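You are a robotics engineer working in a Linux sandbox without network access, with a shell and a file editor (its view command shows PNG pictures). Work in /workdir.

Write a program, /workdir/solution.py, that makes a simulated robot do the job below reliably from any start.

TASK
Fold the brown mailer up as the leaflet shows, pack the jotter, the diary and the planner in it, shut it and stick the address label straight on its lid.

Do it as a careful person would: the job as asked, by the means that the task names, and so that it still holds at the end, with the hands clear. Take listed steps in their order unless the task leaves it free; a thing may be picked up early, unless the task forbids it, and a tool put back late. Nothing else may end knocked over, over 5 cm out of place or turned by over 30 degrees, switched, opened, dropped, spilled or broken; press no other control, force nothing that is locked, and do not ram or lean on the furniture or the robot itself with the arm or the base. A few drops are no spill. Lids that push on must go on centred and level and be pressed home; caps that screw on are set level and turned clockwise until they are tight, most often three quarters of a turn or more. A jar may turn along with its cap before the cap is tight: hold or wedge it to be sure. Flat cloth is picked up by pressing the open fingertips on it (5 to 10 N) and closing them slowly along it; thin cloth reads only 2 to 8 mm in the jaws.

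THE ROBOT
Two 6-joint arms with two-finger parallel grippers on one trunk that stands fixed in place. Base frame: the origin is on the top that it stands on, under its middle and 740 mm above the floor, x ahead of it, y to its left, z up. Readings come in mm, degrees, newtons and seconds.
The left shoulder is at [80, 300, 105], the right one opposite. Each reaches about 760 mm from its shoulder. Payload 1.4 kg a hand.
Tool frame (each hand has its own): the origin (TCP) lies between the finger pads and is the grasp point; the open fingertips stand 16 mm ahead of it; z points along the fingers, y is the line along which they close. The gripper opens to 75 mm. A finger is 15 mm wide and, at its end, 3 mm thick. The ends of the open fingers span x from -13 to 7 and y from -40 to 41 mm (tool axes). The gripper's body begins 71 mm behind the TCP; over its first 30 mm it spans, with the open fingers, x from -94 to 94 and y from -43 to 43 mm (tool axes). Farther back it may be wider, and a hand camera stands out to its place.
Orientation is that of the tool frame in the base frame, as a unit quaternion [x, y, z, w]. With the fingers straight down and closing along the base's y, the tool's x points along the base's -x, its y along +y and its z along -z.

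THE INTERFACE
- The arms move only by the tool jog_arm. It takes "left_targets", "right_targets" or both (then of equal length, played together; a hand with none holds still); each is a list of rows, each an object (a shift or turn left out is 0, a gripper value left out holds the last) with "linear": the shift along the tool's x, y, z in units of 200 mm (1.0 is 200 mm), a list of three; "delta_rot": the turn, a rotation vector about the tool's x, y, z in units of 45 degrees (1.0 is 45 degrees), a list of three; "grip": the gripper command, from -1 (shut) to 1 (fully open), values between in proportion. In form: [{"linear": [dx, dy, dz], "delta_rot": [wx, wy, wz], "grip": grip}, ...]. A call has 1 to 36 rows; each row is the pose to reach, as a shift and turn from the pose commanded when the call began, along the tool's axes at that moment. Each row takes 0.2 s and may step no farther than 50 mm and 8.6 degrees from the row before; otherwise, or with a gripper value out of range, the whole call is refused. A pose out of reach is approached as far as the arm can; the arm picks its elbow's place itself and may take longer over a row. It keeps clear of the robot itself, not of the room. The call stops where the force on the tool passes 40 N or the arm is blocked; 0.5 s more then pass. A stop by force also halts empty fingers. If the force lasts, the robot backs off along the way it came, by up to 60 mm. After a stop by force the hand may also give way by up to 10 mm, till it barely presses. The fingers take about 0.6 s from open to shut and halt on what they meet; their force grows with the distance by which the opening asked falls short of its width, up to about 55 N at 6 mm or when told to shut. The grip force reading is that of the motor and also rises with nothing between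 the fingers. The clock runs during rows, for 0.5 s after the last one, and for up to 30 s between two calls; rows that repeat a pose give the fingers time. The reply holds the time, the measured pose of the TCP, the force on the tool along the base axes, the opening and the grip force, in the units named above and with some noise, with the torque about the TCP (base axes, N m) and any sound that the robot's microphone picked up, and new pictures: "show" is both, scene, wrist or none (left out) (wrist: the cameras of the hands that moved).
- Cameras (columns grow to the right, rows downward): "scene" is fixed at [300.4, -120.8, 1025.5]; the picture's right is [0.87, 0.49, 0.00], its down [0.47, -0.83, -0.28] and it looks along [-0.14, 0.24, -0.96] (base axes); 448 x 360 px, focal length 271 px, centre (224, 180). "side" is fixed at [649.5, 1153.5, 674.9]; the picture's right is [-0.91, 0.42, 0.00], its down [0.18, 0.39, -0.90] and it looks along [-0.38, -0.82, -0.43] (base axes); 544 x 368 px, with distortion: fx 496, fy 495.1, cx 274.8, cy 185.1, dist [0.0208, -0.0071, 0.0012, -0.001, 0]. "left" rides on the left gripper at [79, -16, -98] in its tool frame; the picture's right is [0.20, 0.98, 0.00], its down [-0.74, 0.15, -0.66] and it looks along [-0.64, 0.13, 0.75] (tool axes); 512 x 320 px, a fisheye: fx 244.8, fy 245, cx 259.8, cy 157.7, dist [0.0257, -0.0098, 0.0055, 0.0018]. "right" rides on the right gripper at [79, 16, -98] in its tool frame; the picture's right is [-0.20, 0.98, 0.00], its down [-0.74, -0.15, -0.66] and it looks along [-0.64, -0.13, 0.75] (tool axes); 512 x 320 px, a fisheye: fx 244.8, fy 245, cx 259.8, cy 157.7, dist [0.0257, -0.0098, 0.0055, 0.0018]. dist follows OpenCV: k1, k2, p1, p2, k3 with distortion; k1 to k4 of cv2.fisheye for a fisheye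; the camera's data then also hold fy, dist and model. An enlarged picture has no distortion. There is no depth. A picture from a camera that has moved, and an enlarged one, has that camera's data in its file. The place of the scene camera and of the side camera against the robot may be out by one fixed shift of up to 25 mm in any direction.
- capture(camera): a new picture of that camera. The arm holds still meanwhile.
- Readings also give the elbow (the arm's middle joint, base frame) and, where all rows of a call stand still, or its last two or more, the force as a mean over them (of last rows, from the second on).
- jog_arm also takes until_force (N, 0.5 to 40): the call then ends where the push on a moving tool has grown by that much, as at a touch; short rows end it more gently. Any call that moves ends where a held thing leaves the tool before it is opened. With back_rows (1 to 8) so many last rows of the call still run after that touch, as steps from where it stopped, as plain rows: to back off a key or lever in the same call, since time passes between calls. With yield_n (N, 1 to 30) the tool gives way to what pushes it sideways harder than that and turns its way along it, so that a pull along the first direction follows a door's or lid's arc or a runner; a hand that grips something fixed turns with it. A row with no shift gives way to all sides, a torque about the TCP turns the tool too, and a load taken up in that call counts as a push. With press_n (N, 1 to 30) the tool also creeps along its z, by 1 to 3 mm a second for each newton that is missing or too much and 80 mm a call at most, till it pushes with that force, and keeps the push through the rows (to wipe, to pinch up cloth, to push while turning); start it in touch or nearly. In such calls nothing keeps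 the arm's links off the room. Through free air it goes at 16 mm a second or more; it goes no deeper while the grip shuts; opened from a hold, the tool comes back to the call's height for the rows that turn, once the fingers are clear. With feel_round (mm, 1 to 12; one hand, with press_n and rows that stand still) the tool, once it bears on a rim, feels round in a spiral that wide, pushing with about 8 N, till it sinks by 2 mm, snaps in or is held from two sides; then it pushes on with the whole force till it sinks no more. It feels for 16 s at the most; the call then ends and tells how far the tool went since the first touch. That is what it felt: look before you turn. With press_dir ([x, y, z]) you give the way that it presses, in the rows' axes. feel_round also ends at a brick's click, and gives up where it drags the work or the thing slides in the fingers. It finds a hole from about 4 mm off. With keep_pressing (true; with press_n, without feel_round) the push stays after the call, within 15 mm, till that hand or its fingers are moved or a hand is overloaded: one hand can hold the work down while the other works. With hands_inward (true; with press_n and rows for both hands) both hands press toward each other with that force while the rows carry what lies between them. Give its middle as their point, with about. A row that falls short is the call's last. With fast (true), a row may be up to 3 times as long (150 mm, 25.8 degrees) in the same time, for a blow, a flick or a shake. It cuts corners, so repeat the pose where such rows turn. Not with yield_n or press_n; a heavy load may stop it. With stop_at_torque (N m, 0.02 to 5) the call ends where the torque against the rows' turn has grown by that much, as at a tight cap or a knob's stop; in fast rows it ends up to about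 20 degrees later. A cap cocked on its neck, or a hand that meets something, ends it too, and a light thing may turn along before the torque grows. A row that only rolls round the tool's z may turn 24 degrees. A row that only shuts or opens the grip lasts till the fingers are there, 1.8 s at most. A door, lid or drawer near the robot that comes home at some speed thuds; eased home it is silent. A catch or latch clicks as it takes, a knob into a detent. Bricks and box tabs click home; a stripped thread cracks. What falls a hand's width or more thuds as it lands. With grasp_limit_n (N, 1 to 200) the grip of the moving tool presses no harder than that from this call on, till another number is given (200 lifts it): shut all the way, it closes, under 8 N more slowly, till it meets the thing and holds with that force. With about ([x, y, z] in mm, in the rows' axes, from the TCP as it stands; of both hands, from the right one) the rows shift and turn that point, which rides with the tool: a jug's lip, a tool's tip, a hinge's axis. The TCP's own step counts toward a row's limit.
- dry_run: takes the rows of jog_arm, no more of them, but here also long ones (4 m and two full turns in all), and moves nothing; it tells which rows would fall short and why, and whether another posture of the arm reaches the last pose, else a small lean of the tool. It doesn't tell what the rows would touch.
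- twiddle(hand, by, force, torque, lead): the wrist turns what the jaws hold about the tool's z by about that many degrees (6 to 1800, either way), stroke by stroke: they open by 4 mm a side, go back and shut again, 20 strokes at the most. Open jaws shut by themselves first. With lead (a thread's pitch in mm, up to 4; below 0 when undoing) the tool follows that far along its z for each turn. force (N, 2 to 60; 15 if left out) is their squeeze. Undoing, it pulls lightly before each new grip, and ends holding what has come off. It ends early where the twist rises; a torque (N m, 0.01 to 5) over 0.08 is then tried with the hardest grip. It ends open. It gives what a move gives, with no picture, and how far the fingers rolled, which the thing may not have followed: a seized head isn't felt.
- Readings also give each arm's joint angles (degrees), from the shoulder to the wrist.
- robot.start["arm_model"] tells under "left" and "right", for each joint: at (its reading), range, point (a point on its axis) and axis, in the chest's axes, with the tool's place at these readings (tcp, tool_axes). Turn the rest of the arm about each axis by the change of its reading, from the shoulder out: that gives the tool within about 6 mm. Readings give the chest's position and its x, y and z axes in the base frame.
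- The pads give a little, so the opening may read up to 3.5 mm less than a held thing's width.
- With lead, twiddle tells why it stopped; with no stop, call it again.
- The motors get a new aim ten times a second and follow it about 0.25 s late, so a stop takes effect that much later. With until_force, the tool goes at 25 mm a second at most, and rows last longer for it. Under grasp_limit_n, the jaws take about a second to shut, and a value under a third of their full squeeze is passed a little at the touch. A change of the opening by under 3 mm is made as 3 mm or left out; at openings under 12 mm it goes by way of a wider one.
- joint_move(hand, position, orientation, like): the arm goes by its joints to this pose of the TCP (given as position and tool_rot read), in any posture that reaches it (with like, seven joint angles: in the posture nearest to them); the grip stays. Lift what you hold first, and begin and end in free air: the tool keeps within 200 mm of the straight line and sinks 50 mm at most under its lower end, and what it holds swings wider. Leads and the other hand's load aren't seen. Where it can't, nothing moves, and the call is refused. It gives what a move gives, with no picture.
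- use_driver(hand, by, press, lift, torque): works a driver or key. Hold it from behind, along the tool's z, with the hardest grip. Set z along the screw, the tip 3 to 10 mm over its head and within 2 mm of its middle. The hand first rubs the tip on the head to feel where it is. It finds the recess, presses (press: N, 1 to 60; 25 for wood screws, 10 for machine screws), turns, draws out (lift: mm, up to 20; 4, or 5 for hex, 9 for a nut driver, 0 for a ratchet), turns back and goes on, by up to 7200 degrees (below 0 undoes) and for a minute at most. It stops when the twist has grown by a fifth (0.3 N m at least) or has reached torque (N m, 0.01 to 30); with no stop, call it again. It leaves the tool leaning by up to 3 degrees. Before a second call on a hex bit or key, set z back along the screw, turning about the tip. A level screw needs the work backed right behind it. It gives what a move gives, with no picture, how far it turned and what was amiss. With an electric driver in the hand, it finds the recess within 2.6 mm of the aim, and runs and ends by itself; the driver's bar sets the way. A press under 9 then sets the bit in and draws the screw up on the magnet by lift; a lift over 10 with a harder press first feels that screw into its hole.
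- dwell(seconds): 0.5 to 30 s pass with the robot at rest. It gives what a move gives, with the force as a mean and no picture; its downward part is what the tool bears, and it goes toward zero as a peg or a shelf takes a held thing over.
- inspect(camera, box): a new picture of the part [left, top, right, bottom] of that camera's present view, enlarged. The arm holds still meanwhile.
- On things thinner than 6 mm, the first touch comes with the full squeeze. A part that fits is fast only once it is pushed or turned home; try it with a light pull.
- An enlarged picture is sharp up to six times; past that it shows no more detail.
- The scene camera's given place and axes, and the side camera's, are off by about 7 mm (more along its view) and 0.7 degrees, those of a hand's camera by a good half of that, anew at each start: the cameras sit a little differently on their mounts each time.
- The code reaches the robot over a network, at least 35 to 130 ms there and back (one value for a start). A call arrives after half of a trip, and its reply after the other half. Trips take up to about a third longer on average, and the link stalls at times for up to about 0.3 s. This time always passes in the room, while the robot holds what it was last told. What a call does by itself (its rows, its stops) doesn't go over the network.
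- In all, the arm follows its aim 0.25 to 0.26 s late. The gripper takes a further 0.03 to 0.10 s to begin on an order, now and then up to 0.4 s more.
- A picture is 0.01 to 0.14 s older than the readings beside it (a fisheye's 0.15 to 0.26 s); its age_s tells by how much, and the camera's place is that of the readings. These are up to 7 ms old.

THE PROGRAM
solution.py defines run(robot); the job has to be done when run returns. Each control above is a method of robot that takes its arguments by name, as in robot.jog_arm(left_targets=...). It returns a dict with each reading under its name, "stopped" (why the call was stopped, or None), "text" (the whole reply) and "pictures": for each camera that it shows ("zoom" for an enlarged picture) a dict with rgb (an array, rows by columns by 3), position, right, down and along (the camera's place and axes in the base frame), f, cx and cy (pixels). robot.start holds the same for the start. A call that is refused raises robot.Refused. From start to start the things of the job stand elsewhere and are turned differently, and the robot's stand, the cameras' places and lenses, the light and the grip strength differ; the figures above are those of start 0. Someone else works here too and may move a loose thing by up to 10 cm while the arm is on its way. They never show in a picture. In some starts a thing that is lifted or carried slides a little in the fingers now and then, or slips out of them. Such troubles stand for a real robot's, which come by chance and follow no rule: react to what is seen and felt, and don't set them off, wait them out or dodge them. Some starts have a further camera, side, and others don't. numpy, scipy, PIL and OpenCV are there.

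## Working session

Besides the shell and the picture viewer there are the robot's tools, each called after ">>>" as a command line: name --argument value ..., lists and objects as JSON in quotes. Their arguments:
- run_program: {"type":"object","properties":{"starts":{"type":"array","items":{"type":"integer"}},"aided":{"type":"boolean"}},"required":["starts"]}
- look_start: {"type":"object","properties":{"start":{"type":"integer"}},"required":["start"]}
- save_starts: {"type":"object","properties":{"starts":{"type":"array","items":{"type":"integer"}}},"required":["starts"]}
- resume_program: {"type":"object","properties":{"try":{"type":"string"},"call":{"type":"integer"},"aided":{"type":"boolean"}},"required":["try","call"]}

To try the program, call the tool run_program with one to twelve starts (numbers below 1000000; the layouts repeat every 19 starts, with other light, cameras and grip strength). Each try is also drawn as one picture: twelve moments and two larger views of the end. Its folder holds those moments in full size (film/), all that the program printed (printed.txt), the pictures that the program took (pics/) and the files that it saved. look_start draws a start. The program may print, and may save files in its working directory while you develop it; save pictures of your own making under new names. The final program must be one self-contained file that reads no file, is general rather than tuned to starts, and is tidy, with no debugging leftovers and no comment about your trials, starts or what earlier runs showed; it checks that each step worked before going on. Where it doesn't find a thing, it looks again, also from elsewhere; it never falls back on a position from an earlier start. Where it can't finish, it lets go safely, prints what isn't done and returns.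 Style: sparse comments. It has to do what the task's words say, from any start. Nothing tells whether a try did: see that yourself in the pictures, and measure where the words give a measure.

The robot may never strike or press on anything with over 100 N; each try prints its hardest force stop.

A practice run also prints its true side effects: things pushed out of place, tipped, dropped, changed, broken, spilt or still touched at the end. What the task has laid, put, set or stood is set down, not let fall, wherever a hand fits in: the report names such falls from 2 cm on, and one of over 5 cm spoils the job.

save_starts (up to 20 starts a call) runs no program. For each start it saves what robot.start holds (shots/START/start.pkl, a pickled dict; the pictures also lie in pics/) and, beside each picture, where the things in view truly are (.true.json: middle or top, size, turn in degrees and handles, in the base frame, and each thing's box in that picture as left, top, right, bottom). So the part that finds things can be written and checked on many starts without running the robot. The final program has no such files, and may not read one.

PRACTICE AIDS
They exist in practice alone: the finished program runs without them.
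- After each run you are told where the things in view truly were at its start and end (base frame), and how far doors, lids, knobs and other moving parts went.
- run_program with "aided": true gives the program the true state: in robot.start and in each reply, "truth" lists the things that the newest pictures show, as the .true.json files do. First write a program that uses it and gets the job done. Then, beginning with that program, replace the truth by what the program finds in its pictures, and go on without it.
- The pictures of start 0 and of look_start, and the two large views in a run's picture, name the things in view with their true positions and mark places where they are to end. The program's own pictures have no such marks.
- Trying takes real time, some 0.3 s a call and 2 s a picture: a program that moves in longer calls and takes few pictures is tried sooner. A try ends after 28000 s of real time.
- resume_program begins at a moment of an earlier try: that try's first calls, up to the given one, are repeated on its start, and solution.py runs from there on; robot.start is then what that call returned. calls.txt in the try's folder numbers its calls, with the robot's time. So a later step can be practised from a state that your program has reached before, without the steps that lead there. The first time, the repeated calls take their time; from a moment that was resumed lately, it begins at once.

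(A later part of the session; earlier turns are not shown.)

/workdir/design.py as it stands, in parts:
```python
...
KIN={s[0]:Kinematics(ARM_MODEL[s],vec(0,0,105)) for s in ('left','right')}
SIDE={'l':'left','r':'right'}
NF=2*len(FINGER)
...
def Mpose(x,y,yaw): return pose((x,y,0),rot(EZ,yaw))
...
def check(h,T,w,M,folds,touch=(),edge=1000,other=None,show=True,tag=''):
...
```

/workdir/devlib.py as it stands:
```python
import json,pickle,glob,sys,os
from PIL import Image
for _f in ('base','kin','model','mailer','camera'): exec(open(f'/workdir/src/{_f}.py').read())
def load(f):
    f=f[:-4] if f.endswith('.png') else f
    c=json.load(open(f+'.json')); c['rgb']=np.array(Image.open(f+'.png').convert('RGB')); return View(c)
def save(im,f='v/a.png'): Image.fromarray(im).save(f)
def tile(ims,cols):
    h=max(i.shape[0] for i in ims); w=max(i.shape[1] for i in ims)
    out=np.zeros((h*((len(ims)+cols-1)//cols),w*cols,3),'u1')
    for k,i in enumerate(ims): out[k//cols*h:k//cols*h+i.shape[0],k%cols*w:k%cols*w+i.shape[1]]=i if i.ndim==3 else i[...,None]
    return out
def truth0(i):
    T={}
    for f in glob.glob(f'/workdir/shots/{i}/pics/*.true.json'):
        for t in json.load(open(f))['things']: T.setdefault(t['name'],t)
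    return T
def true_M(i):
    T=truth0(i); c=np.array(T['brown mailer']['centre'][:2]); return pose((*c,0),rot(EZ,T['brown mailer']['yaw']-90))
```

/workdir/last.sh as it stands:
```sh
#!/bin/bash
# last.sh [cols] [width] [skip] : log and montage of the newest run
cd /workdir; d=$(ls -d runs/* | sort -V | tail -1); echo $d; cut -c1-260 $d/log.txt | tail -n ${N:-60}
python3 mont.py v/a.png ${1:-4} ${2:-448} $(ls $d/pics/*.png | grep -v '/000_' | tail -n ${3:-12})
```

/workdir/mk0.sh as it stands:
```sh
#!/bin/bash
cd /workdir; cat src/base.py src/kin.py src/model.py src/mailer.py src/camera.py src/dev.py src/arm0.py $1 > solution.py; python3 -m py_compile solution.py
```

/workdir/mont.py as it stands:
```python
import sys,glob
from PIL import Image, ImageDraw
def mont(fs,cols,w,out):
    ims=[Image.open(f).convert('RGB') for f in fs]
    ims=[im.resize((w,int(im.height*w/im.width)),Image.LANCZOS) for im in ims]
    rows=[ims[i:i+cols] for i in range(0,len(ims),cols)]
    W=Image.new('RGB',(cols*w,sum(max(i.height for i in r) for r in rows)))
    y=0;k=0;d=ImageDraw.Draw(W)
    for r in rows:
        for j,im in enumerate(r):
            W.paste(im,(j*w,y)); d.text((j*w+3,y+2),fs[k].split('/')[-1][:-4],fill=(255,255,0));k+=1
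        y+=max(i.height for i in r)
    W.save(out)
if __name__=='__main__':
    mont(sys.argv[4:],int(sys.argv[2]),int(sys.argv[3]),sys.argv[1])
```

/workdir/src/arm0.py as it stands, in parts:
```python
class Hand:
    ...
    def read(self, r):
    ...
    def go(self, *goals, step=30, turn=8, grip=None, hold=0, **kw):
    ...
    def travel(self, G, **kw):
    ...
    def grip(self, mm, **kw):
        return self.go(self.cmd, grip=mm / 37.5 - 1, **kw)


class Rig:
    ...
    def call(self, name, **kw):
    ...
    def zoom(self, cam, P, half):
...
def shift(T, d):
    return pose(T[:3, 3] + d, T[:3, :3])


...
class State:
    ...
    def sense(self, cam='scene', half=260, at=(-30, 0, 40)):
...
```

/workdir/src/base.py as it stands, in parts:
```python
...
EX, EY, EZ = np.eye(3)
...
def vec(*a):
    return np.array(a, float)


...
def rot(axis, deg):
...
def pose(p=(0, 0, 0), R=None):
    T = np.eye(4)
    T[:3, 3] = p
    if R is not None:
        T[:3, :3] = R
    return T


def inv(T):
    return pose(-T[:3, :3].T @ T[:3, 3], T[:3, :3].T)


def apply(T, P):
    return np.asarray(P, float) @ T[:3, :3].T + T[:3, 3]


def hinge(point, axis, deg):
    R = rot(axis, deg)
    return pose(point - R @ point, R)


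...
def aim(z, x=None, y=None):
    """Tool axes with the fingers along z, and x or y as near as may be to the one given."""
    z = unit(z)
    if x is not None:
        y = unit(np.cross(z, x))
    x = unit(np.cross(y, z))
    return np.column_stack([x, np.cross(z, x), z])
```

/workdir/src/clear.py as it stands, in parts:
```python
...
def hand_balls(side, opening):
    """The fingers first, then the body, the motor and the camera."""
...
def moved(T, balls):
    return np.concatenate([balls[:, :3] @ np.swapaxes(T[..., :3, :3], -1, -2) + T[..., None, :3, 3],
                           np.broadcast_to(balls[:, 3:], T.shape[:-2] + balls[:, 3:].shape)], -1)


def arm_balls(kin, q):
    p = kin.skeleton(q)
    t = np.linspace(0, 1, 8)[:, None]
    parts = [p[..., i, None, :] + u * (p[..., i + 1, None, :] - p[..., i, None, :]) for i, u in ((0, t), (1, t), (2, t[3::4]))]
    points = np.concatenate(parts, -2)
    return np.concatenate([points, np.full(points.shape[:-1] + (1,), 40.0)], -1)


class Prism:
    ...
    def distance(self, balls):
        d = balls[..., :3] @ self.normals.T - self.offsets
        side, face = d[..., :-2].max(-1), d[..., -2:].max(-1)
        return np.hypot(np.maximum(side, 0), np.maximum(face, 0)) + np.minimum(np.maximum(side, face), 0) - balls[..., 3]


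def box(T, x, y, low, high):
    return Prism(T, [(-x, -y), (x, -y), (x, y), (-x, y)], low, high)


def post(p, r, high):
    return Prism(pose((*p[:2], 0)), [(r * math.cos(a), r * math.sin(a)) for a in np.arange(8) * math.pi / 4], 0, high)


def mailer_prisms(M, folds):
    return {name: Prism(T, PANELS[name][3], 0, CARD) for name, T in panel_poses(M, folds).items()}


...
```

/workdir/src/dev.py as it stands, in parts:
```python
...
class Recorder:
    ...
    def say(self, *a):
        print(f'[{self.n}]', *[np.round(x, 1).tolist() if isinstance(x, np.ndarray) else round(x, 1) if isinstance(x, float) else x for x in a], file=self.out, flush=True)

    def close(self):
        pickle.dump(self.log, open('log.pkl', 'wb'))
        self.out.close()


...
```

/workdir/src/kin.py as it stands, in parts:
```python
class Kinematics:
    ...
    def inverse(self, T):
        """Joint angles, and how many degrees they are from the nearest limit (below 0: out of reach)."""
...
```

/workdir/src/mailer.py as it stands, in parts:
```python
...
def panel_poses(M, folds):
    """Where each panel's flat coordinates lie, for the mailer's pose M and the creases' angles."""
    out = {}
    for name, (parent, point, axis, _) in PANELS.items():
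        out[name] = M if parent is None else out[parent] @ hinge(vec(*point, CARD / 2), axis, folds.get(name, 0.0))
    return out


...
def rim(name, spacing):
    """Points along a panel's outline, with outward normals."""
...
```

View /workdir/v/a.png

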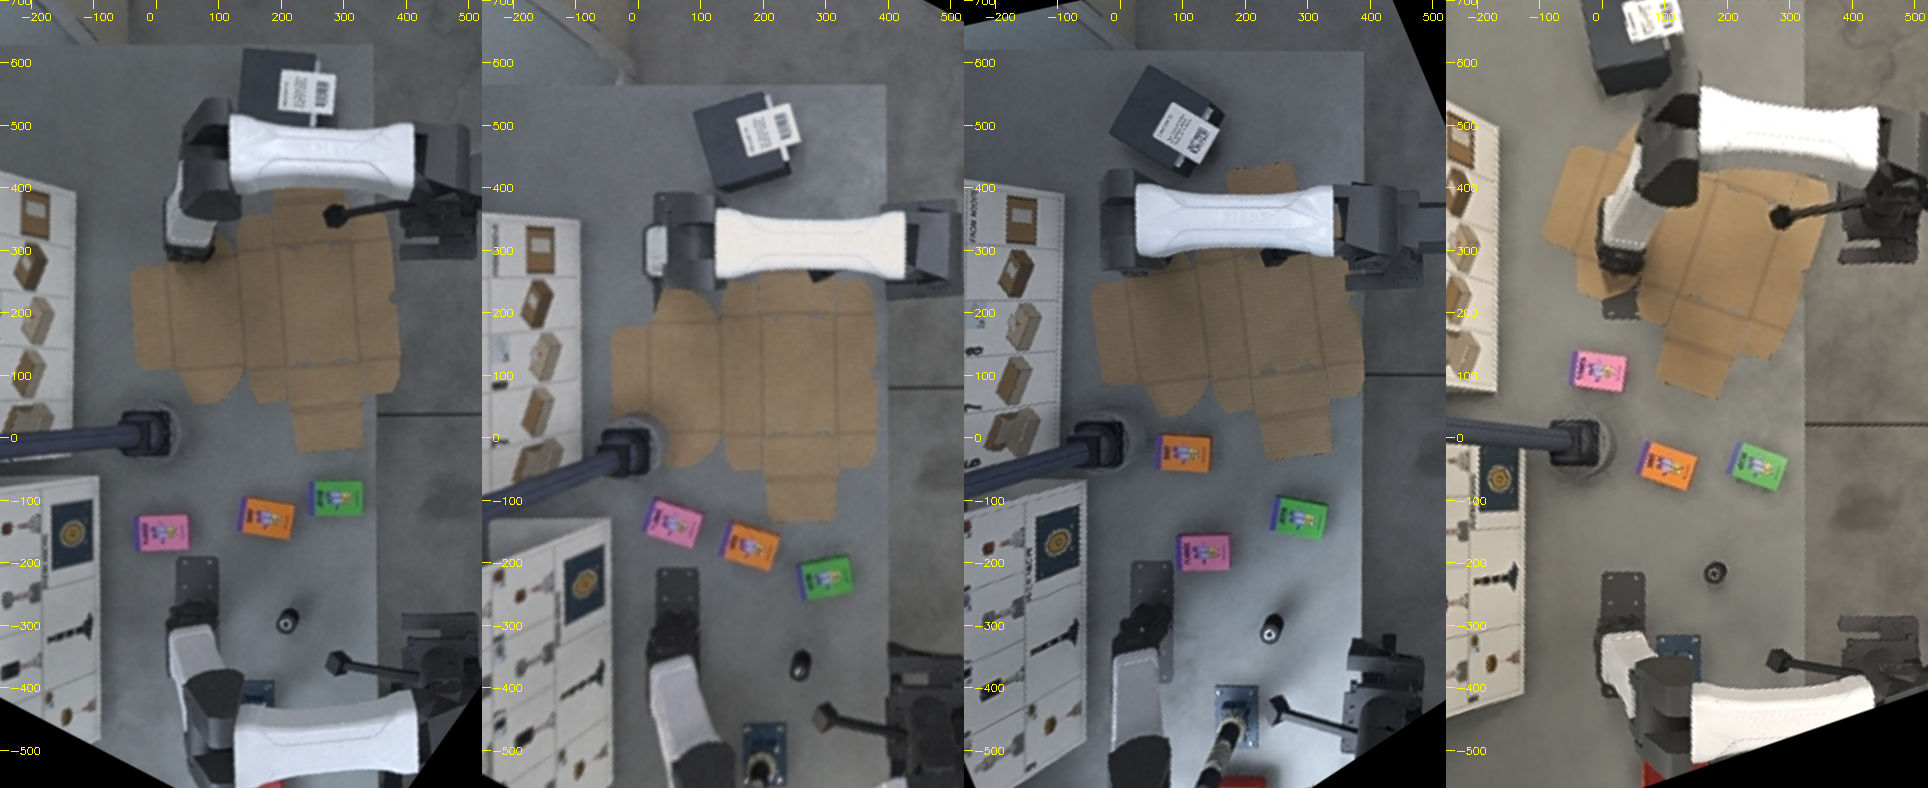

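```bash
cd /workdir && cat > srch.py <<'E'
exec(open('/workdir/design.py').read())
HB={(h,w):hand_balls(SIDE[h],w) for h in 'lr' for w in (0,20,40,60,75)}
POSTS=[post((0,0),28,1500),post((0,0),56,25)]
FEET={'l':post((60,300),48,110),'r':post((60,-300),48,110)}
def world_gap(h,Ts,w=0,edge=350,table=True):
    """IK margin and clearance of hand+arm from table, pole and feet"""
    Ts=np.asarray(Ts); q,m=KIN[h].inverse(Ts)
    b=moved(Ts,HB[h,w]); a=arm_balls(KIN[h],q)
    g=[p.distance(x).min() for p in POSTS for x in (b,a)]+[f.distance(b).min() for f in FEET.values()]
    if table: g+=[box(pose((edge-1000,0,0)),1000,1000,-40,0).distance(b[:,NF:]).min()]
    return m.min(),min(g),q
def card_points(M,folds,names=None):
    P=panel_poses(M,folds)
    return np.vstack([apply(P[n],rim(n,15)[0]+(0,0,1.5)) for n in (names or P)])
def card_gap(M,folds):
    p=card_points(M,folds); p=np.c_[p,np.full(len(p),1.5)]
    return min(o.distance(p).min() for o in POSTS+list(FEET.values()))
def hand_card(h,T,w,M,folds,touch=()):
    b=moved(T,HB[h,w]); out={}
    for n,p in mailer_prisms(M,folds).items(): out[n]=p.distance(b[NF:] if n in touch else b).min()
    n=min(out,key=out.get); return out[n],n
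E
cat > /tmp/s1.py <<'E'
exec(open('/workdir/srch.py').read())
th=[25,45,70,90,110,130,145]
res=[]
for az in (50,65,80,95):
  for cam in (1,-1):
    z=rot(EZ,az)@EX
    R=aim(z,x=cam*EX)
    G0=pose((-175,-122,1.5),R)
    rel=np.array([panel_poses(np.eye(4),{'back':t})['lid']@G0 for t in th])
    cl=min(hand_card('r',T,0,np.eye(4),{'back':t,'front':85},touch=('wing-','lid')) for T,t in zip(rel,th))
    print('az',az,'cam',cam,'card',cl)
    if cl[0]<0: continue
    for yaw in range(-60,300,15):
      best=None
      for x in range(200,361,20):
        for y in range(-60,261,30):
          M=Mpose(x,y,yaw); q,m=KIN['r'].inverse(M@rel)
          if m.min()<3: continue
          m,g,q=world_gap('r',M@rel,edge=400)
          if g<5: continue
          cg=min(card_gap(M,{'back':t,'front':85}) for t in (20,45))
          if cg<5: continue
          s=min(m,g/2,cg/2)
          if best is None or s>best[0]: best=(s,x,y,m,g,cg)
      if best: print('   yaw',yaw,np.round(best))
E
time python3 /tmp/s1.py
```

```text
az 50 cam 1 card (np.float64(11.360920142706842), 'front ear-')
   yaw -30 [ 10. 360. -60.  14.  20.  53.]
   yaw -15 [  8. 360.  30.   8.  20.  51.]
   yaw 0 [  3. 320. 150.   6.   7.  10.]
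az 50 cam -1 card (np.float64(14.238208727595406), 'front ear-')
az 65 cam 1 card (np.float64(12.572853723366777), 'front ear-')
az 65 cam -1 card (np.float64(0.10674433833754904), 'inner-')
az 80 cam 1 card (np.float64(13.857965182557976), 'front ear-')
az 80 cam -1 card (np.float64(-13.67937937569026), 'inner-')
az 95 cam 1 card (np.float64(8.571583718176335), 'inner-')
az 95 cam -1 card (np.float64(-13.404645391274002), 'inner-')
real	0m3.099s
user	0m2.853s
sys	0m0.137s
```

```bash
cd /workdir && cat > /tmp/s1.py <<'E'
exec(open('/workdir/srch.py').read())
print(KIN['r'].lo,KIN['r'].hi)
th=[30,45,70,90,110,130,145]
for az in (50,65,80):
    G0=pose((-175,-122,1.5),aim(rot(EZ,az)@EX,x=EX))
    rel=np.array([panel_poses(np.eye(4),{'back':t})['lid']@G0 for t in th])
    for M in (Mpose(330,80,-20),Mpose(260,120,165),Mpose(260,120,135)):
        print(az,M[:2,3])
        for T in M@rel:
            m,g,q=world_gap('r',[T],edge=350); print('   ',round(m),round(g),q[0].round())
E
time python3 /tmp/s1.py | head -80
```

```text
[-148.  -88.    2.  -88.    2. -118.] [173. 118. 175.  88. 178. 118.]
50 [330.  80.]
    25 -37 [105.   7. 143. -15. 153. -24.]
    33 -13 [ 97.  -7. 142.  -2. 139. -17.]
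    36 71 [ 76. -20. 139.  11. 107. -12.]
    41 103 [ 54. -19. 134.  16.  78. -10.]
    48 102 [ 36.  -8. 127.  20.  53. -10.]
    31 87 [ 25.   9. 119.  26.  33. -11.]
    20 57 [ 20.  23. 111.  33.  22. -14.]
50 [260. 120.]
    -156 132 [ 47.  87.  14. 151.  83. 116.]
    -148 129 [ 49.  82.  14. 147.  85. 130.]
    -134 122 [ 56.  76.  14. 143.  92. 153.]
    -123 113 [ 63.  75.  14. 141.  99. 172.]
    -116 89 [  70.   76.   14.  142.  106. -167.]
    -112 59 [  77.   80.   14.  144.  113. -146.]
    -111 38 [  81.   84.   14.  148.  117. -130.]
50 [260. 120.]
    -106 181 [ 34.  86.  14. 150.  66. 122.]
    -104 184 [ 38.  81.  14. 146.  69. 139.]
    -106 169 [ 46.  75.  14. 143.  77. 165.]
    -110 150 [  53.   74.   14.  142.   84. -175.]
    -118 129 [  61.   76.   14.  143.   90. -155.]
    -127 94 [  67.   80.   14.  146.   96. -136.]
    -135 56 [  70.   85.   14.  150.   99. -122.]
65 [330.  80.]
    15 -9 [104.   7. 160. -56. 144. -45.]
    16 19 [ 96. -12. 159. -33. 132. -32.]
    21 57 [ 74. -29. 154. -11. 102. -17.]
    26 68 [ 52. -27. 149.  -6.  73.  -8.]
    31 69 [ 34. -15. 144.  -7.  49.   0.]
    30 60 [ 23.   1. 139. -12.  32.   9.]
    20 47 [ 18.  14. 135. -19.  22.  19.]
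65 [260. 120.]
    -165 97 [ 50.  88.  14. 156.  93. 117.]
    -159 95 [ 52.  85.  14. 154.  95. 131.]
    -147 89 [ 58.  80.  14. 153.  98. 155.]
    -139 81 [ 64.  79.  14. 152. 100. 175.]
    -132 71 [  70.   80.   14.  152.  103. -164.]
    -128 60 [  75.   83.   14.  154.  106. -143.]
    -128 40 [  78.   87.   14.  155.  107. -127.]
65 [260. 120.]
    -121 174 [ 37.  88.  14. 156.  76. 121.]
    -120 171 [ 40.  84.  14. 154.  78. 136.]
    -122 162 [ 47.  79.  14. 153.  80. 162.]
    -126 149 [  53.   78.   14.  153.   83. -177.]
    -132 121 [  59.   80.   14.  153.   85. -156.]
    -139 83 [  64.   83.   14.  154.   88. -136.]
    -145 48 [  67.   87.   14.  155.   89. -122.]
80 [330.  80.]
    -5 -12 [100.  19. 171. -93. 128. -56.]
    3 9 [ 92.  -6. 172. -68. 119. -42.]
    7 26 [ 70. -29. 168. -40.  93. -20.]
    11 35 [ 49. -28. 164. -36.  70.  -4.]
    15 38 [ 33. -15. 160. -43.  50.  12.]
    20 34 [ 23.   3. 155. -56.  37.  30.]
    19 28 [ 18.  19. 152. -69.  30.  46.]
80 [260. 120.]
    -170 64 [ 52.  90.  14. 161. 104. 118.]
    -165 63 [ 54.  87.  14. 162. 103. 133.]
    -156 58 [ 59.  84.  14. 163. 102. 158.]
    -149 52 [ 64.  83.  14. 163. 101. 178.]
    -144 45 [  69.   84.   14.  163.   99. -161.]
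    -140 36 [  73.   86.   14.  162.   98. -141.]
    -140 28 [  76.   89.   14.  161.   97. -125.]
80 [260. 120.]
    -132 142 [ 40.  90.  14. 161.  87. 120.]
    -131 141 [ 42.  87.  14. 162.  86. 135.]
    -132 135 [ 48.  84.  14. 163.  84. 161.]
    -136 127 [  53.   83.   14.  163.   82. -179.]
    -141 107 [  58.   84.   14.  163.   81. -158.]
    -147 70 [  62.   86.   14.  162.   80. -138.]
    -151 38 [  64.   89.   14.  161.   79. -123.]
real	0m0.497s
user	0m0.646s
sys	0m0.033s
```

```bash
cd /workdir && cat > /tmp/s1.py <<'E'
exec(open('/workdir/srch.py').read())
th=[30,45,70,90,110,130,145]
for az in (50,65,80):
  for s in (-1,1):
    G0=pose((-175,s*122,1.5),aim(rot(EZ,-s*az)@EX,x=EX))
    rel=np.array([panel_poses(np.eye(4),{'back':t})['lid']@G0 for t in th])
    print('az',az,'s',s)
    for yaw in range(-75,285,15):
      best=None
      for x in range(200,361,20):
        for y in range(-60,261,30):
          M=Mpose(x,y,yaw); q,m=KIN['r'].inverse(M@rel)
          if m.min()<3: continue
          m,g,q=world_gap('r',M@rel,edge=400)
          if g<5: continue
          cg=min(card_gap(M,{'back':t,'front':85}) for t in (20,45))
          if cg<5: continue
          sc=min(m,g/2,cg/2)
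          if best is None or sc>best[0]: best=(sc,x,y,m,g,cg)
      if best: print('   yaw',yaw,np.round(best))
E
time python3 /tmp/s1.py | head -80
```

```text
az 50 s -1
   yaw -30 [ 15. 360. -60.  18.  30.  53.]
   yaw -15 [ 10. 360.  60.  16.  21.  61.]
   yaw 0 [  5. 320. 150.   6.  11.  10.]
az 50 s 1
   yaw 105 [ 15. 360. -60.  15.  30.  90.]
   yaw 120 [ 17. 360. -60.  17.  35.  96.]
   yaw 135 [ 18. 340. -30.  18.  37. 101.]
   yaw 150 [ 19. 360. 150.  19.  38. 139.]
   yaw 165 [ 16. 300. 150.  16.  33. 134.]
az 65 s -1
   yaw -30 [  6. 320. -60.  10.  12.  16.]
   yaw -15 [  6. 360.  90.   9.  12.  34.]
   yaw 0 [  6. 360. 150.   6.  12.  30.]
az 65 s 1
   yaw 120 [  9. 320. -60.  11.  19.  63.]
   yaw 135 [  9. 280. -30.  10.  19.  61.]
   yaw 150 [  9. 220.   0.  10.  19.  58.]
   yaw 165 [  9. 240. 120.   9.  19.  81.]
   yaw 180 [  9. 200. 180.  12.  19.  25.]
az 80 s -1
az 80 s 1
real	0m5.543s
user	0m5.637s
sys	0m0.039s
```

```bash
cd /workdir
grep -n "zoom\|jog_a l" runs/017*/log.txt | cut -c1-230 | sed -n 1,24p; tail -12 runs/016*/log.txt | cut -c1-200
```

```text
1:[3] zoom scene M[233, 194, 2] yaw97 tilt0 FW=89 RFE=-1 LFE=-1
7:[8] zoom scene M[233, 194, 2] yaw97 tilt0 LFE=88 FW=89 RFE=-1
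10:[10] zoom scene M[233, 194, 2] yaw97 tilt0 LFE=145 FW=89 RFE=-1
14:[14] zoom scene M[233, 194, 2] yaw97 tilt0 FW=89 RFE=-1 LFE=85
16:[15] jog_a l 178.2 [285.6, 259.1, 63.8] F [-1.0, -0.7, -2.2] M [19.0, 1.0, -3.0] q [5.0, -9.0, 126.0, 60.0, 68.0, -78.0] o 2.2 
17:[16] zoom scene M[231, 198, 26] yaw96 tilt8 FW=86 RFE=-1 LFE=85 ROW=2 RWT=1
19:[17] zoom side M[231, 198, 26] yaw96 tilt8 FW=86 RFE=-1 LFE=85 ROW=2 RWT=1
23:[20] zoom scene M[232, 198, 26] yaw96 tilt8 FW=86 RFE=-1 ROW=2 RWT=1 LFE=85
25:[21] jog_a l 185.5 [286.4, 250.0, 42.1] F [-0.9, 1.2, 9.1] M [-21.0, 0.0, -5.0] q [12.0, -7.0, 129.0, 54.0, 76.0, -71.0] o 2.2 
26:[22] zoom scene M[232, 195, 2] yaw96 tilt0 LIW=6 FW=89 LWT=6 RFE=-1 LOW=11 ROW=1 LFE=85 RWT=1
29:[24] zoom scene M[232, 195, 2] yaw96 tilt0 LIW=8 LWT=11 FW=89 RFE=-1 LOW=90 LFE=90 ROW=1 RWT=1
31:[25] zoom side M[232, 195, 2] yaw96 tilt0 LIW=8 LWT=11 FW=89 RFE=-1 LOW=90 LFE=90 ROW=1 RWT=1
[14] zoom scene M[233, 194, 2] yaw97 tilt0 FW=89 RFE=-1 LFE=-1
[14] tip [89.2, -141.0, 90.2]
[15] jog_a r 166.3 [339.8, 53.4, 96.4] F [0.9, -0.4, 0.9] M [-3.0, -1.0, 4.0] q [42.0, 8.0, 120.0, 14.0, 52.0, -117.0] o 0.0 {'right hand out of re': 'row 1 (row 1: joint 6 at its end (1 is at the sho
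[16] zoom scene M[233, 194, 2] yaw97 tilt0 FW=89 RFE=-1 LFE=-1
[16] tip [87.6, -139.7, 86.8]
[17] jog_a r 169.0 [311.1, 127.5, 75.3] F [2.5, -11.9, 12.4] M [-15.0, 11.0, 3.0] q [55.0, 16.0, 128.0, -19.0, 64.0, -118.0] o 0.0 
[18] zoom scene M[227, 211, 2] yaw97 tilt0 LFE=-70 FW=89 RFE=-1
[18] tip [73.9, -79.4, 66.8]
[20] jog_a r 176.0 [286.2, 102.2, 77.5] F [4.9, 6.5, 2.8] M [12.0, -4.0, -14.0] q [54.0, 10.0, 136.0, -22.0, 59.0, -119.0] o 0.0 {'right hand out of re': 'row 4 (row 4: joint 6 at its end (1 is at the
[21] jog_a r 176.9 [277.8, 85.2, 75.9] F [2.0, 2.2, 0.1] M [9.0, -6.0, -4.0] q [53.0, 6.0, 136.0, -12.0, 57.0, -119.0] o 0.0 {'right hand out of re': 'row 2 (row 2: joint 6 at its end (1 is at the sho
[22] zoom scene M[218, 210, 2] yaw93 tilt0 LFE=32 FW=87 RFE=-1
[22] tip [51.1, -114.4, 67.1]
```

```bash
cd /workdir && cat > /tmp/s2.py <<'E'
exec(open('/workdir/srch.py').read())
def boxpose(M,h): return M@hinge(vec(59,0,0),EY,math.degrees(math.asin(h/118)))
for az,px,py in ((62,-100,-134),(68,-98,-132),(72,-95,-134)):
  G0=pose((px,py,1.5),aim(rot(EZ,az)@EX,x=EX))
  for h in (40,):
    for M in (Mpose(290,175,-10),):
      print('az',az,'h',h)
      for t in (0,20,45,70,90,110,130,145):
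        B=boxpose(M,h); f={'back':t,'front':85}
        T=panel_poses(B,f)['back']@G0
        check('r',T,3,B,f,touch=('back ear-',),edge=350,tag=t)
E
python3 /tmp/s2.py
```

```text
az 62 h 40
0 m=12 [ 93  20 157 -76 129 -65] wing-:-0(fing) pole:5(arm) table:14(cam)
20 m=20 [ 87   2 155 -47 117 -44] wing-:-0(fing) inner-:19(cam) table:22(cam)
45 m=26 [ 74  -9 149 -25  96 -25] wing-:-0(fing) inner-:18(cam) back:22(fing)
70 m=32 [ 60  -8 143 -15  72 -10] wing-:-0(fing) inner-:19(cam) back:22(fing)
90 m=37 [ 49  -1 138 -14  54   1] wing-:-0(fing) inner-:20(cam) back:22(fing)
110 m=37 [ 42   9 135 -18  39  14] wing-:-0(fing) back:22(fing) inner-:22(cam)
130 m=24 [ 37  20 133 -31  26  33] wing-:-0(fing) outer-:19(fing) back:22(fing)
145 m=17 [ 35  31 133 -53  19  56] wing-:-0(fing) front ear-:3(fing) inner-:4(body)
az 68 h 40
0 m=3 [ 90  23 160 -85 120 -67] wing-:1(fing) table:9(cam) inner-:17(cam)
20 m=16 [ 84   4 159 -58 111 -47] wing-:1(fing) table:11(cam) inner-:16(cam)
45 m=21 [ 72  -7 154 -37  92 -26] wing-:1(fing) inner-:15(cam) table:17(cam)
70 m=27 [ 59  -7 148 -28  71  -8] wing-:1(fing) inner-:13(cam) back:20(fing)
90 m=31 [ 49  -1 144 -28  54   6] wing-:1(fing) inner-:13(cam) back:20(fing)
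110 m=34 [ 42   9 141 -34  41  22] wing-:1(fing) inner-:13(cam) back:20(fing)
130 m=28 [ 38  21 140 -49  30  43] wing-:1(fing) inner-:14(cam) outer-:18(fing)
145 m=20 [ 36  32 139 -68  25  64] inner-:-1(body) wing-:1(fing) front ear-:5(fing)
az 72 h 40
0 m=-3 [ 87  25 163 -91 114 -68] table:5(cam) wing-:8(fing) inner-:16(cam)
20 m=13 [ 82   6 162 -67 105 -48] table:4(cam) wing-:8(fing) inner-:17(cam)
45 m=17 [ 71  -6 158 -46  89 -27] table:6(cam) wing-:8(fing) inner-:18(cam)
70 m=22 [ 58  -6 153 -38  69  -7] wing-:8(fing) table:12(cam) inner-:16(cam)
90 m=26 [ 49   0 149 -38  55   8] wing-:8(fing) inner-:14(cam) table:19(cam)
110 m=29 [ 43  10 146 -45  43  26] wing-:8(fing) inner-:12(cam) back:22(fing)
130 m=28 [ 38  22 144 -60  34  47] wing-:8(fing) inner-:12(body) outer-:17(fing)
145 m=12 [ 37  33 143 -76  29  67] inner-:-6(body) front ear-:8(fing) wing-:8(fing)
```

```bash
cd /workdir && head -14 runs/016*/log.txt | cut -c1-170; head -3 runs/016*/calls.txt
```

```text
[3] zoom scene M[233, 194, 2] yaw96 tilt0 FW=80 RFE=-1 LFE=-1
[4] jog_a l 144.9 [263.4, 235.4, 123.7] F [-0.9, 1.1, -2.4] M [-5.0, -4.0, 0.0] q [21.0, -60.0, 151.0, 47.0, 108.0, 109.0] o 75.0 
[4] travel margin 12 minz 109.1 37
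[5] jog_a l 152.6 [287.1, 252.9, 108.3] F [-2.9, -0.4, -1.0] M [4.0, -5.0, 0.0] q [10.0, -3.0, 111.0, 74.0, 75.0, -68.0] o 75.0 
[6] jog_a l 153.4 [292.1, 251.8, 106.4] F [-1.8, 0.0, -0.8] M [3.0, 1.0, 0.0] q [10.0, -2.0, 110.0, 76.0, 74.0, -73.0] o 75.0 
[7] jog_a l 154.8 [292.3, 250.2, 43.1] F [1.7, 0.8, 1.3] M [2.0, 4.0, -2.0] q [10.0, 1.0, 121.0, 61.0, 74.0, -73.0] o 75.0 
[8] jog_a l 156.7 [291.6, 249.8, 42.3] F [-1.2, 0.2, 0.4] M [-2.0, 3.0, -3.0] q [10.0, 2.0, 121.0, 61.0, 73.0, -73.0] o 2.2 
[9] jog_a l 157.7 [287.0, 249.7, 42.0] F [2.0, -0.2, 11.9] M [14.0, 8.0, 0.0] q [12.0, -6.0, 128.0, 54.0, 76.0, -71.0] o 2.2 
[10] zoom scene M[233, 194, 2] yaw97 tilt0 FW=89 RFE=-1 LFE=-1
[11] jog_a r 159.1 [331.8, -153.5, 118.5] F [-0.8, -0.2, 0.0] M [2.0, 0.0, -3.0] q [29.0, 19.0, 84.0, 78.0, 92.0, -0.0] o 0.0 
[11] travel margin -11 minz 74.9 26
[12] jog_a r 164.7 [343.5, 50.0, 102.6] F [1.7, 1.0, 0.7] M [-4.0, 4.0, -3.0] q [42.0, 8.0, 118.0, 17.0, 52.0, -117.0] o 0.0 {'right hand out of re': 'row 25 (row 25: joi
[13] jog_a r 165.5 [341.6, 52.3, 99.9] F [-3.2, -2.1, 0.3] M [-1.0, -2.0, -5.0] q [42.0, 8.0, 119.0, 16.0, 52.0, -118.0] o 0.0 {'right hand out of re': 'row 1 (row 1: joi
[14] zoom scene M[233, 194, 2] yaw97 tilt0 FW=89 RFE=-1 LFE=-1
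1 3.8 s jog_arm
2 6.8 s jog_arm
3 6.8 s inspect
```

```bash
cd /workdir && cat > exp/e9.py <<'E'
def main(rig, L, R, say):
    S = State(rig, pose((233, 194, 0), rot(EZ, 7)))
    S.sense()
    L.cmd = shift(L.T, (0, 0, -3))
    hold = inv(S.M) @ L.cmd
    M = pose((315, 165, 0), rot(EZ, -10))
    L.go(M @ hold, step=15, hold=1)
    S.sense(half=330)
    say('M', S.M[:2, 3])
    M = S.M
    hold = inv(M) @ L.cmd
    B = M @ hinge(vec(0, 236, 0), -EX, 9)
    L.go(B @ hold, step=8, hold=1)
    S.sense(half=330)
    G0 = pose((-99, -133, 1.5), aim(rot(EZ, 63) @ EX, x=EX))
    P = B @ G0 @ pose((0, 0, -45))
    R.grip(40)
    R.travel(shift(P, (0, 0, 80)))
    R.go(P, hold=1)
    rig.call('capture', camera='right')
    R.go(B @ G0, step=10, hold=1)
    rig.call('capture', camera='right')
    R.grip(0, hold=2)
    L.grip(60, hold=2)
    L.go(shift(L.cmd, (0, 0, 60)), shift(L.cmd, (30, 170, 70)))
    S.sense(half=330)
    def G(t, h=38):
        Bx = shift(M, (-35 * min(1, t / 70), 0, 0)) @ hinge(vec(59, 0, 0), EY, math.degrees(math.asin(h / 118)))
        return panel_poses(Bx, {'back': t})['back'] @ G0
    R.go(G(0), step=8, hold=1)
    a0 = 0
    for a in (40, 80, 115, 142):
        R.go(*[G(b) for b in np.linspace(a0, a, 8)[1:]], hold=1)
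        S.sense(half=260)
        rig.zoom('side', apply(M, (-30, 0, 70)), 260)
        a0 = a
    rig.call('dwell', seconds=15)
    R.go(*[G(b, 38 * (b - 85) / 57) for b in np.linspace(142, 85, 10)[1:]], hold=1)
    R.grip(50, hold=2)
    S.sense(half=260)
    R.go(R.cmd @ pose((0, 0, -50)))
    S.sense(half=260)
E
./mk0.sh exp/e9.py
```

```text
(no output)
```

>>> resume_program --try "016_start9" --call 86 --aided true

```text
start 9: the program ran to its end; ended at 210 s after 36 calls; force stops 0; side effects: none; picture: runs/019_start9/film.png
truly, at the start (base frame, mm): brown mailer middle [257.0, 202.0, 2.0], turned 94.0 degrees; jotter middle [284.0, -107.0, 8.0], turned 90.0 degrees; brown mailer inside top [253.0, 202.0, 3.0], turned 94.0 degrees; diary middle [173.0, -138.0, 8.0], turned 80.0 degrees; planner middle [7.0, -160.0, 8.0], turned 92.0 degrees; address label middle [253.0, 509.0, 75.0], turned 85.0 degrees; brown mailer right front ear middle [338.0, 330.0, 2.0], turned to -0.0 degrees (shut 90.0, open 0.0); brown mailer front wall middle [348.0, 209.0, 2.0], turned to -0.0 degrees (shut 90.0, open 0.0); brown mailer right outer wall middle [247.0, 333.0, 2.0], turned to -0.0 degrees (shut 90.0, open 0.0); brown mailer right wall top middle [244.0, 369.0, 2.0], turned to 0.0 degrees (shut 90.0, open 0.0); spare roller middle [208.0, -300.0, 17.0], turned 90.0 degrees; brown mailer right inner wall middle [241.0, 404.0, 2.0], turned to 0.0 degrees (shut 90.0, open 0.0); brown mailer left front ear middle [357.0, 89.0, 2.0], turned to -0.0 degrees (shut 90.0, open 0.0); brown mailer right back ear middle [158.0, 316.0, 2.0], turned to 0.0 degrees (shut 90.0, open 0.0); brown mailer back wall middle [166.0, 195.0, 2.0], turned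 to -0.0 degrees (shut 90.0, open 0.0); brown mailer left outer wall middle [267.0, 72.0, 2.0], turned to -0.0 degrees (shut 90.0, open 0.0)
truly, at the end (base frame, mm): brown mailer middle [315.0, 170.0, 2.0], turned 79.0 degrees; jotter middle [284.0, -107.0, 8.0], turned 90.0 degrees; brown mailer inside top [311.0, 171.0, 3.0], turned 79.0 degrees; diary middle [173.0, -155.0, 8.0], turned 96.0 degrees; planner middle [7.0, -160.0, 8.0], turned 92.0 degrees; address label middle [253.0, 509.0, 75.0], turned 85.0 degrees; brown mailer left back ear middle [203.0, 69.0, 2.0], turned to 0.1 degrees (shut 90.0, open 0.0); brown mailer right front ear middle [401.0, 277.0, 32.0], turned to -1.2 degrees (shut 90.0, open 0.0); brown mailer left inner wall middle [276.0, -28.0, 2.0], turned to -0.2 degrees (shut 90.0, open 0.0); brown mailer left wall top middle [283.0, 7.0, 2.0], turned to -0.4 degrees (shut 90.0, open 0.0); brown mailer left lid wing middle [115.0, 96.0, 2.0], turned to 0.2 degrees (shut 90.0, open 0.0); brown mailer left outer wall middle [290.0, 42.0, 2.0], turned to 0.3 degrees (shut 90.0, open 0.0); brown mailer right outer wall middle [340.0, 299.0, 2.0], turned to 0.4 degrees (shut 90.0, open 0.0); brown mailer right wall top middle [347.0, 334.0, 2.0], turned to 0.8 degrees (shut 90.0, open 0.0); brown mailer right inner wall middle [353.0, 369.0, 3.0], turned to 0.6 degrees (shut 90.0, open 0.0); brown mailer front wall middle [378.0, 158.0, 33.0], turned to 80.5 degrees (shut 90.0, open 0.0)
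truly, parts that move: brown mailer right front ear turns from 90 (shut) to 0 (open) degrees: -0 at the start, -1.2 to -0 on the way, -1.2 at the end; brown mailer front wall turns from 90 (shut) to 0 (open) degrees: -0 at the start, -0 to 88.8 on the way, 80.5 at the end; brown mailer right outer wall turns from 90 (shut) to 0 (open) degrees: -0 at the start, -0 to 2.3 on the way, 0.4 at the end; brown mailer right wall top turns from 90 (shut) to 0 (open) degrees: 0 at the start, 0 to 0.9 on the way, 0.8 at the end; brown mailer right inner wall turns from 90 (shut) to 0 (open) degrees: 0 at the start, 0 to 0.7 on the way, 0.6 at the end; brown mailer left front ear turns from 90 (shut) to 0 (open) degrees: -0 at the start, -1.3 to -0 on the way, -1.3 at the end; brown mailer right back ear turns from 90 (shut) to 0 (open) degrees: 0 at the start, 0 to 1 on the way, 1 at the end; brown mailer back wall turns from 90 (shut) to 0 (open) degrees: -0 at the start, -0.2 to 0.3 on the way, -0.2 at the end
```

```bash
cd /workdir && ./last.sh 4 448 16
```

```text
runs/019_start9
[3] zoom scene M[233, 194, 2] yaw97 tilt0 FW=89 RFE=-1 LFE=-1
[4] jog_a l 160.3 [367.9, 206.2, 41.7] F [-1.6, 1.9, 8.9] M [-20.0, 27.0, 4.0] q [17.0, 17.0, 103.0, 63.0, 75.0, -83.0] o 2.2 
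[5] zoom scene M[297, 169, 2] yaw81 tilt0 FW=85 RFE=-1 LFE=-1
[5] M [297.0, 169.0]
[6] jog_a l 161.9 [384.7, 212.4, 67.8] F [-4.2, 0.0, -1.4] M [18.0, -7.0, -5.0] q [11.0, 16.0, 99.0, 66.0, 67.0, -90.0] o 2.2 
[7] zoom scene M[315, 169, 32] yaw79 tilt9 FW=86 RFE=-1 ROW=2 RWT=1 RIW=1 LFE=-1 RBE=1
[8] jog_a r 163.1 [331.4, -153.2, 118.5] F [-0.4, -0.0, -0.1] M [3.0, 0.0, 2.0] q [30.0, 19.0, 84.0, 78.0, 92.0, -0.0] o 39.5 
[8] travel margin 14 minz 77.0 26
[9] jog_a r 168.9 [153.3, 23.0, 147.0] F [-0.3, 1.2, 2.1] M [-3.0, 4.0, 4.0] q [100.0, -10.0, 160.0, -48.0, 136.0, -85.0] o 39.5 
[10] jog_a r 169.6 [152.5, 22.3, 124.4] F [0.6, -0.1, 3.3] M [-9.0, 1.0, 4.0] q [101.0, -3.0, 163.0, -58.0, 136.0, -85.0] o 39.5 {'right hand out of re': "row 1 (row 1: the arm would meet the robot's body; short by "}
[12] jog_a r 170.9 [158.5, 29.2, 109.4] F [-1.1, -0.4, 0.2] M [-2.0, -1.0, -4.0] q [99.0, 4.0, 163.0, -65.0, 135.0, -86.0] o 39.5 {'right hand out of re': "row 3 (row 3: the arm would meet the robot's body; short by "}
[14] jog_a r 172.3 [159.3, 29.4, 109.7] F [-0.4, -1.8, 0.9] M [1.0, 0.0, -1.0] q [99.0, 4.0, 163.0, -65.0, 135.0, -86.0] o 0.0 
[15] jog_a l 174.0 [385.0, 211.5, 68.6] F [-1.0, -0.1, -0.2] M [2.0, -5.0, -3.0] q [11.0, 16.0, 99.0, 66.0, 66.0, -91.0] o 60.5 
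[16] jog_a l 175.8 [397.2, 294.8, 134.6] F [-5.1, -1.1, -2.2] M [6.0, -2.0, 2.0] q [-4.0, 18.0, 81.0, 88.0, 67.0, -106.0] o 60.5 {'left hand out of rea': 'row 6 (row 6: joint 4 at its end (1 is at the shoulder); sho'}
[17] zoom scene M[315, 170, 2] yaw79 tilt0 RFE=-1 RWT=1 FW=80
[18] jog_a r 178.4 [186.5, 51.1, 51.5] F [0.2, -2.3, 1.6] M [-7.0, 2.0, -2.0] q [90.0, 22.0, 160.0, -82.0, 125.0, -67.0] o 0.0 
[19] jog_a r 180.6 [183.4, 49.3, 74.1] F [-0.2, 0.9, 0.3] M [-7.0, -4.0, 0.0] q [79.0, -9.0, 154.0, -31.0, 102.0, -29.0] o 0.0 
[20] zoom scene M[315, 170, 2] yaw79 tilt0 RFE=-1 RWT=1
[21] zoom side M[315, 170, 2] yaw79 tilt0 RFE=-1 RWT=1
[22] jog_a r 182.9 [196.3, 44.1, 78.6] F [-1.6, -1.1, -0.2] M [1.0, -1.0, 0.0] q [58.0, -10.0, 146.0, -17.0, 66.0, -3.0] o 0.0 
[23] zoom scene M[315, 170, 2] yaw79 tilt0 RFE=-1 RWT=1 LFE=-1
[24] zoom side M[315, 170, 2] yaw79 tilt0 RFE=-1 RWT=1 LFE=-1
[25] jog_a r 185.2 [217.6, 41.9, 68.3] F [-1.1, -1.4, 0.8] M [-2.0, -3.0, 5.0] q [43.0, 7.0, 140.0, -24.0, 38.0, 20.0] o 0.0 
[26] zoom scene M[315, 170, 2] yaw79 tilt0 RFE=-1 LFE=-1 RWT=1
[27] zoom side M[315, 170, 2] yaw79 tilt0 RFE=-1 LFE=-1 RWT=1
[28] jog_a r 187.5 [227.9, 40.2, 52.8] F [-1.3, -1.6, 0.6] M [0.0, -2.0, -2.0] q [38.0, 26.0, 140.0, -53.0, 23.0, 51.0] o 0.0 
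[29] zoom scene M[315, 170, 2] yaw79 tilt0 RFE=-1 LFE=-1 RWT=1
[30] zoom side M[315, 170, 2] yaw79 tilt0 RFE=-1 LFE=-1 RWT=1
[32] jog_a r 207.5 [178.8, 47.0, 44.1] F [-1.2, -4.5, 21.3] M [-346.0, 84.0, -6.0] q [68.0, -6.0, 154.0, -30.0, 81.0, -10.0] o 0.0 
[33] jog_a r 209.1 [179.2, 46.9, 44.4] F [-2.3, -6.3, 19.9] M [-287.0, 66.0, -15.0] q [68.0, -6.0, 154.0, -30.0, 81.0, -10.0] o 50.1 
[34] zoom scene M[315, 170, 2] yaw79 tilt0 RFE=-1 RWT=1
[35] jog_a r 210.1 [170.5, 4.5, 64.6] F [0.2, 2.9, 0.9] M [3.0, -3.0, -8.0] q [66.0, -23.0, 159.0, -19.0, 79.0, -11.0] o 50.1 
[36] zoom scene M[315, 170, 2] yaw79 tilt0 RFE=-1 RWT=1 FW=80
```

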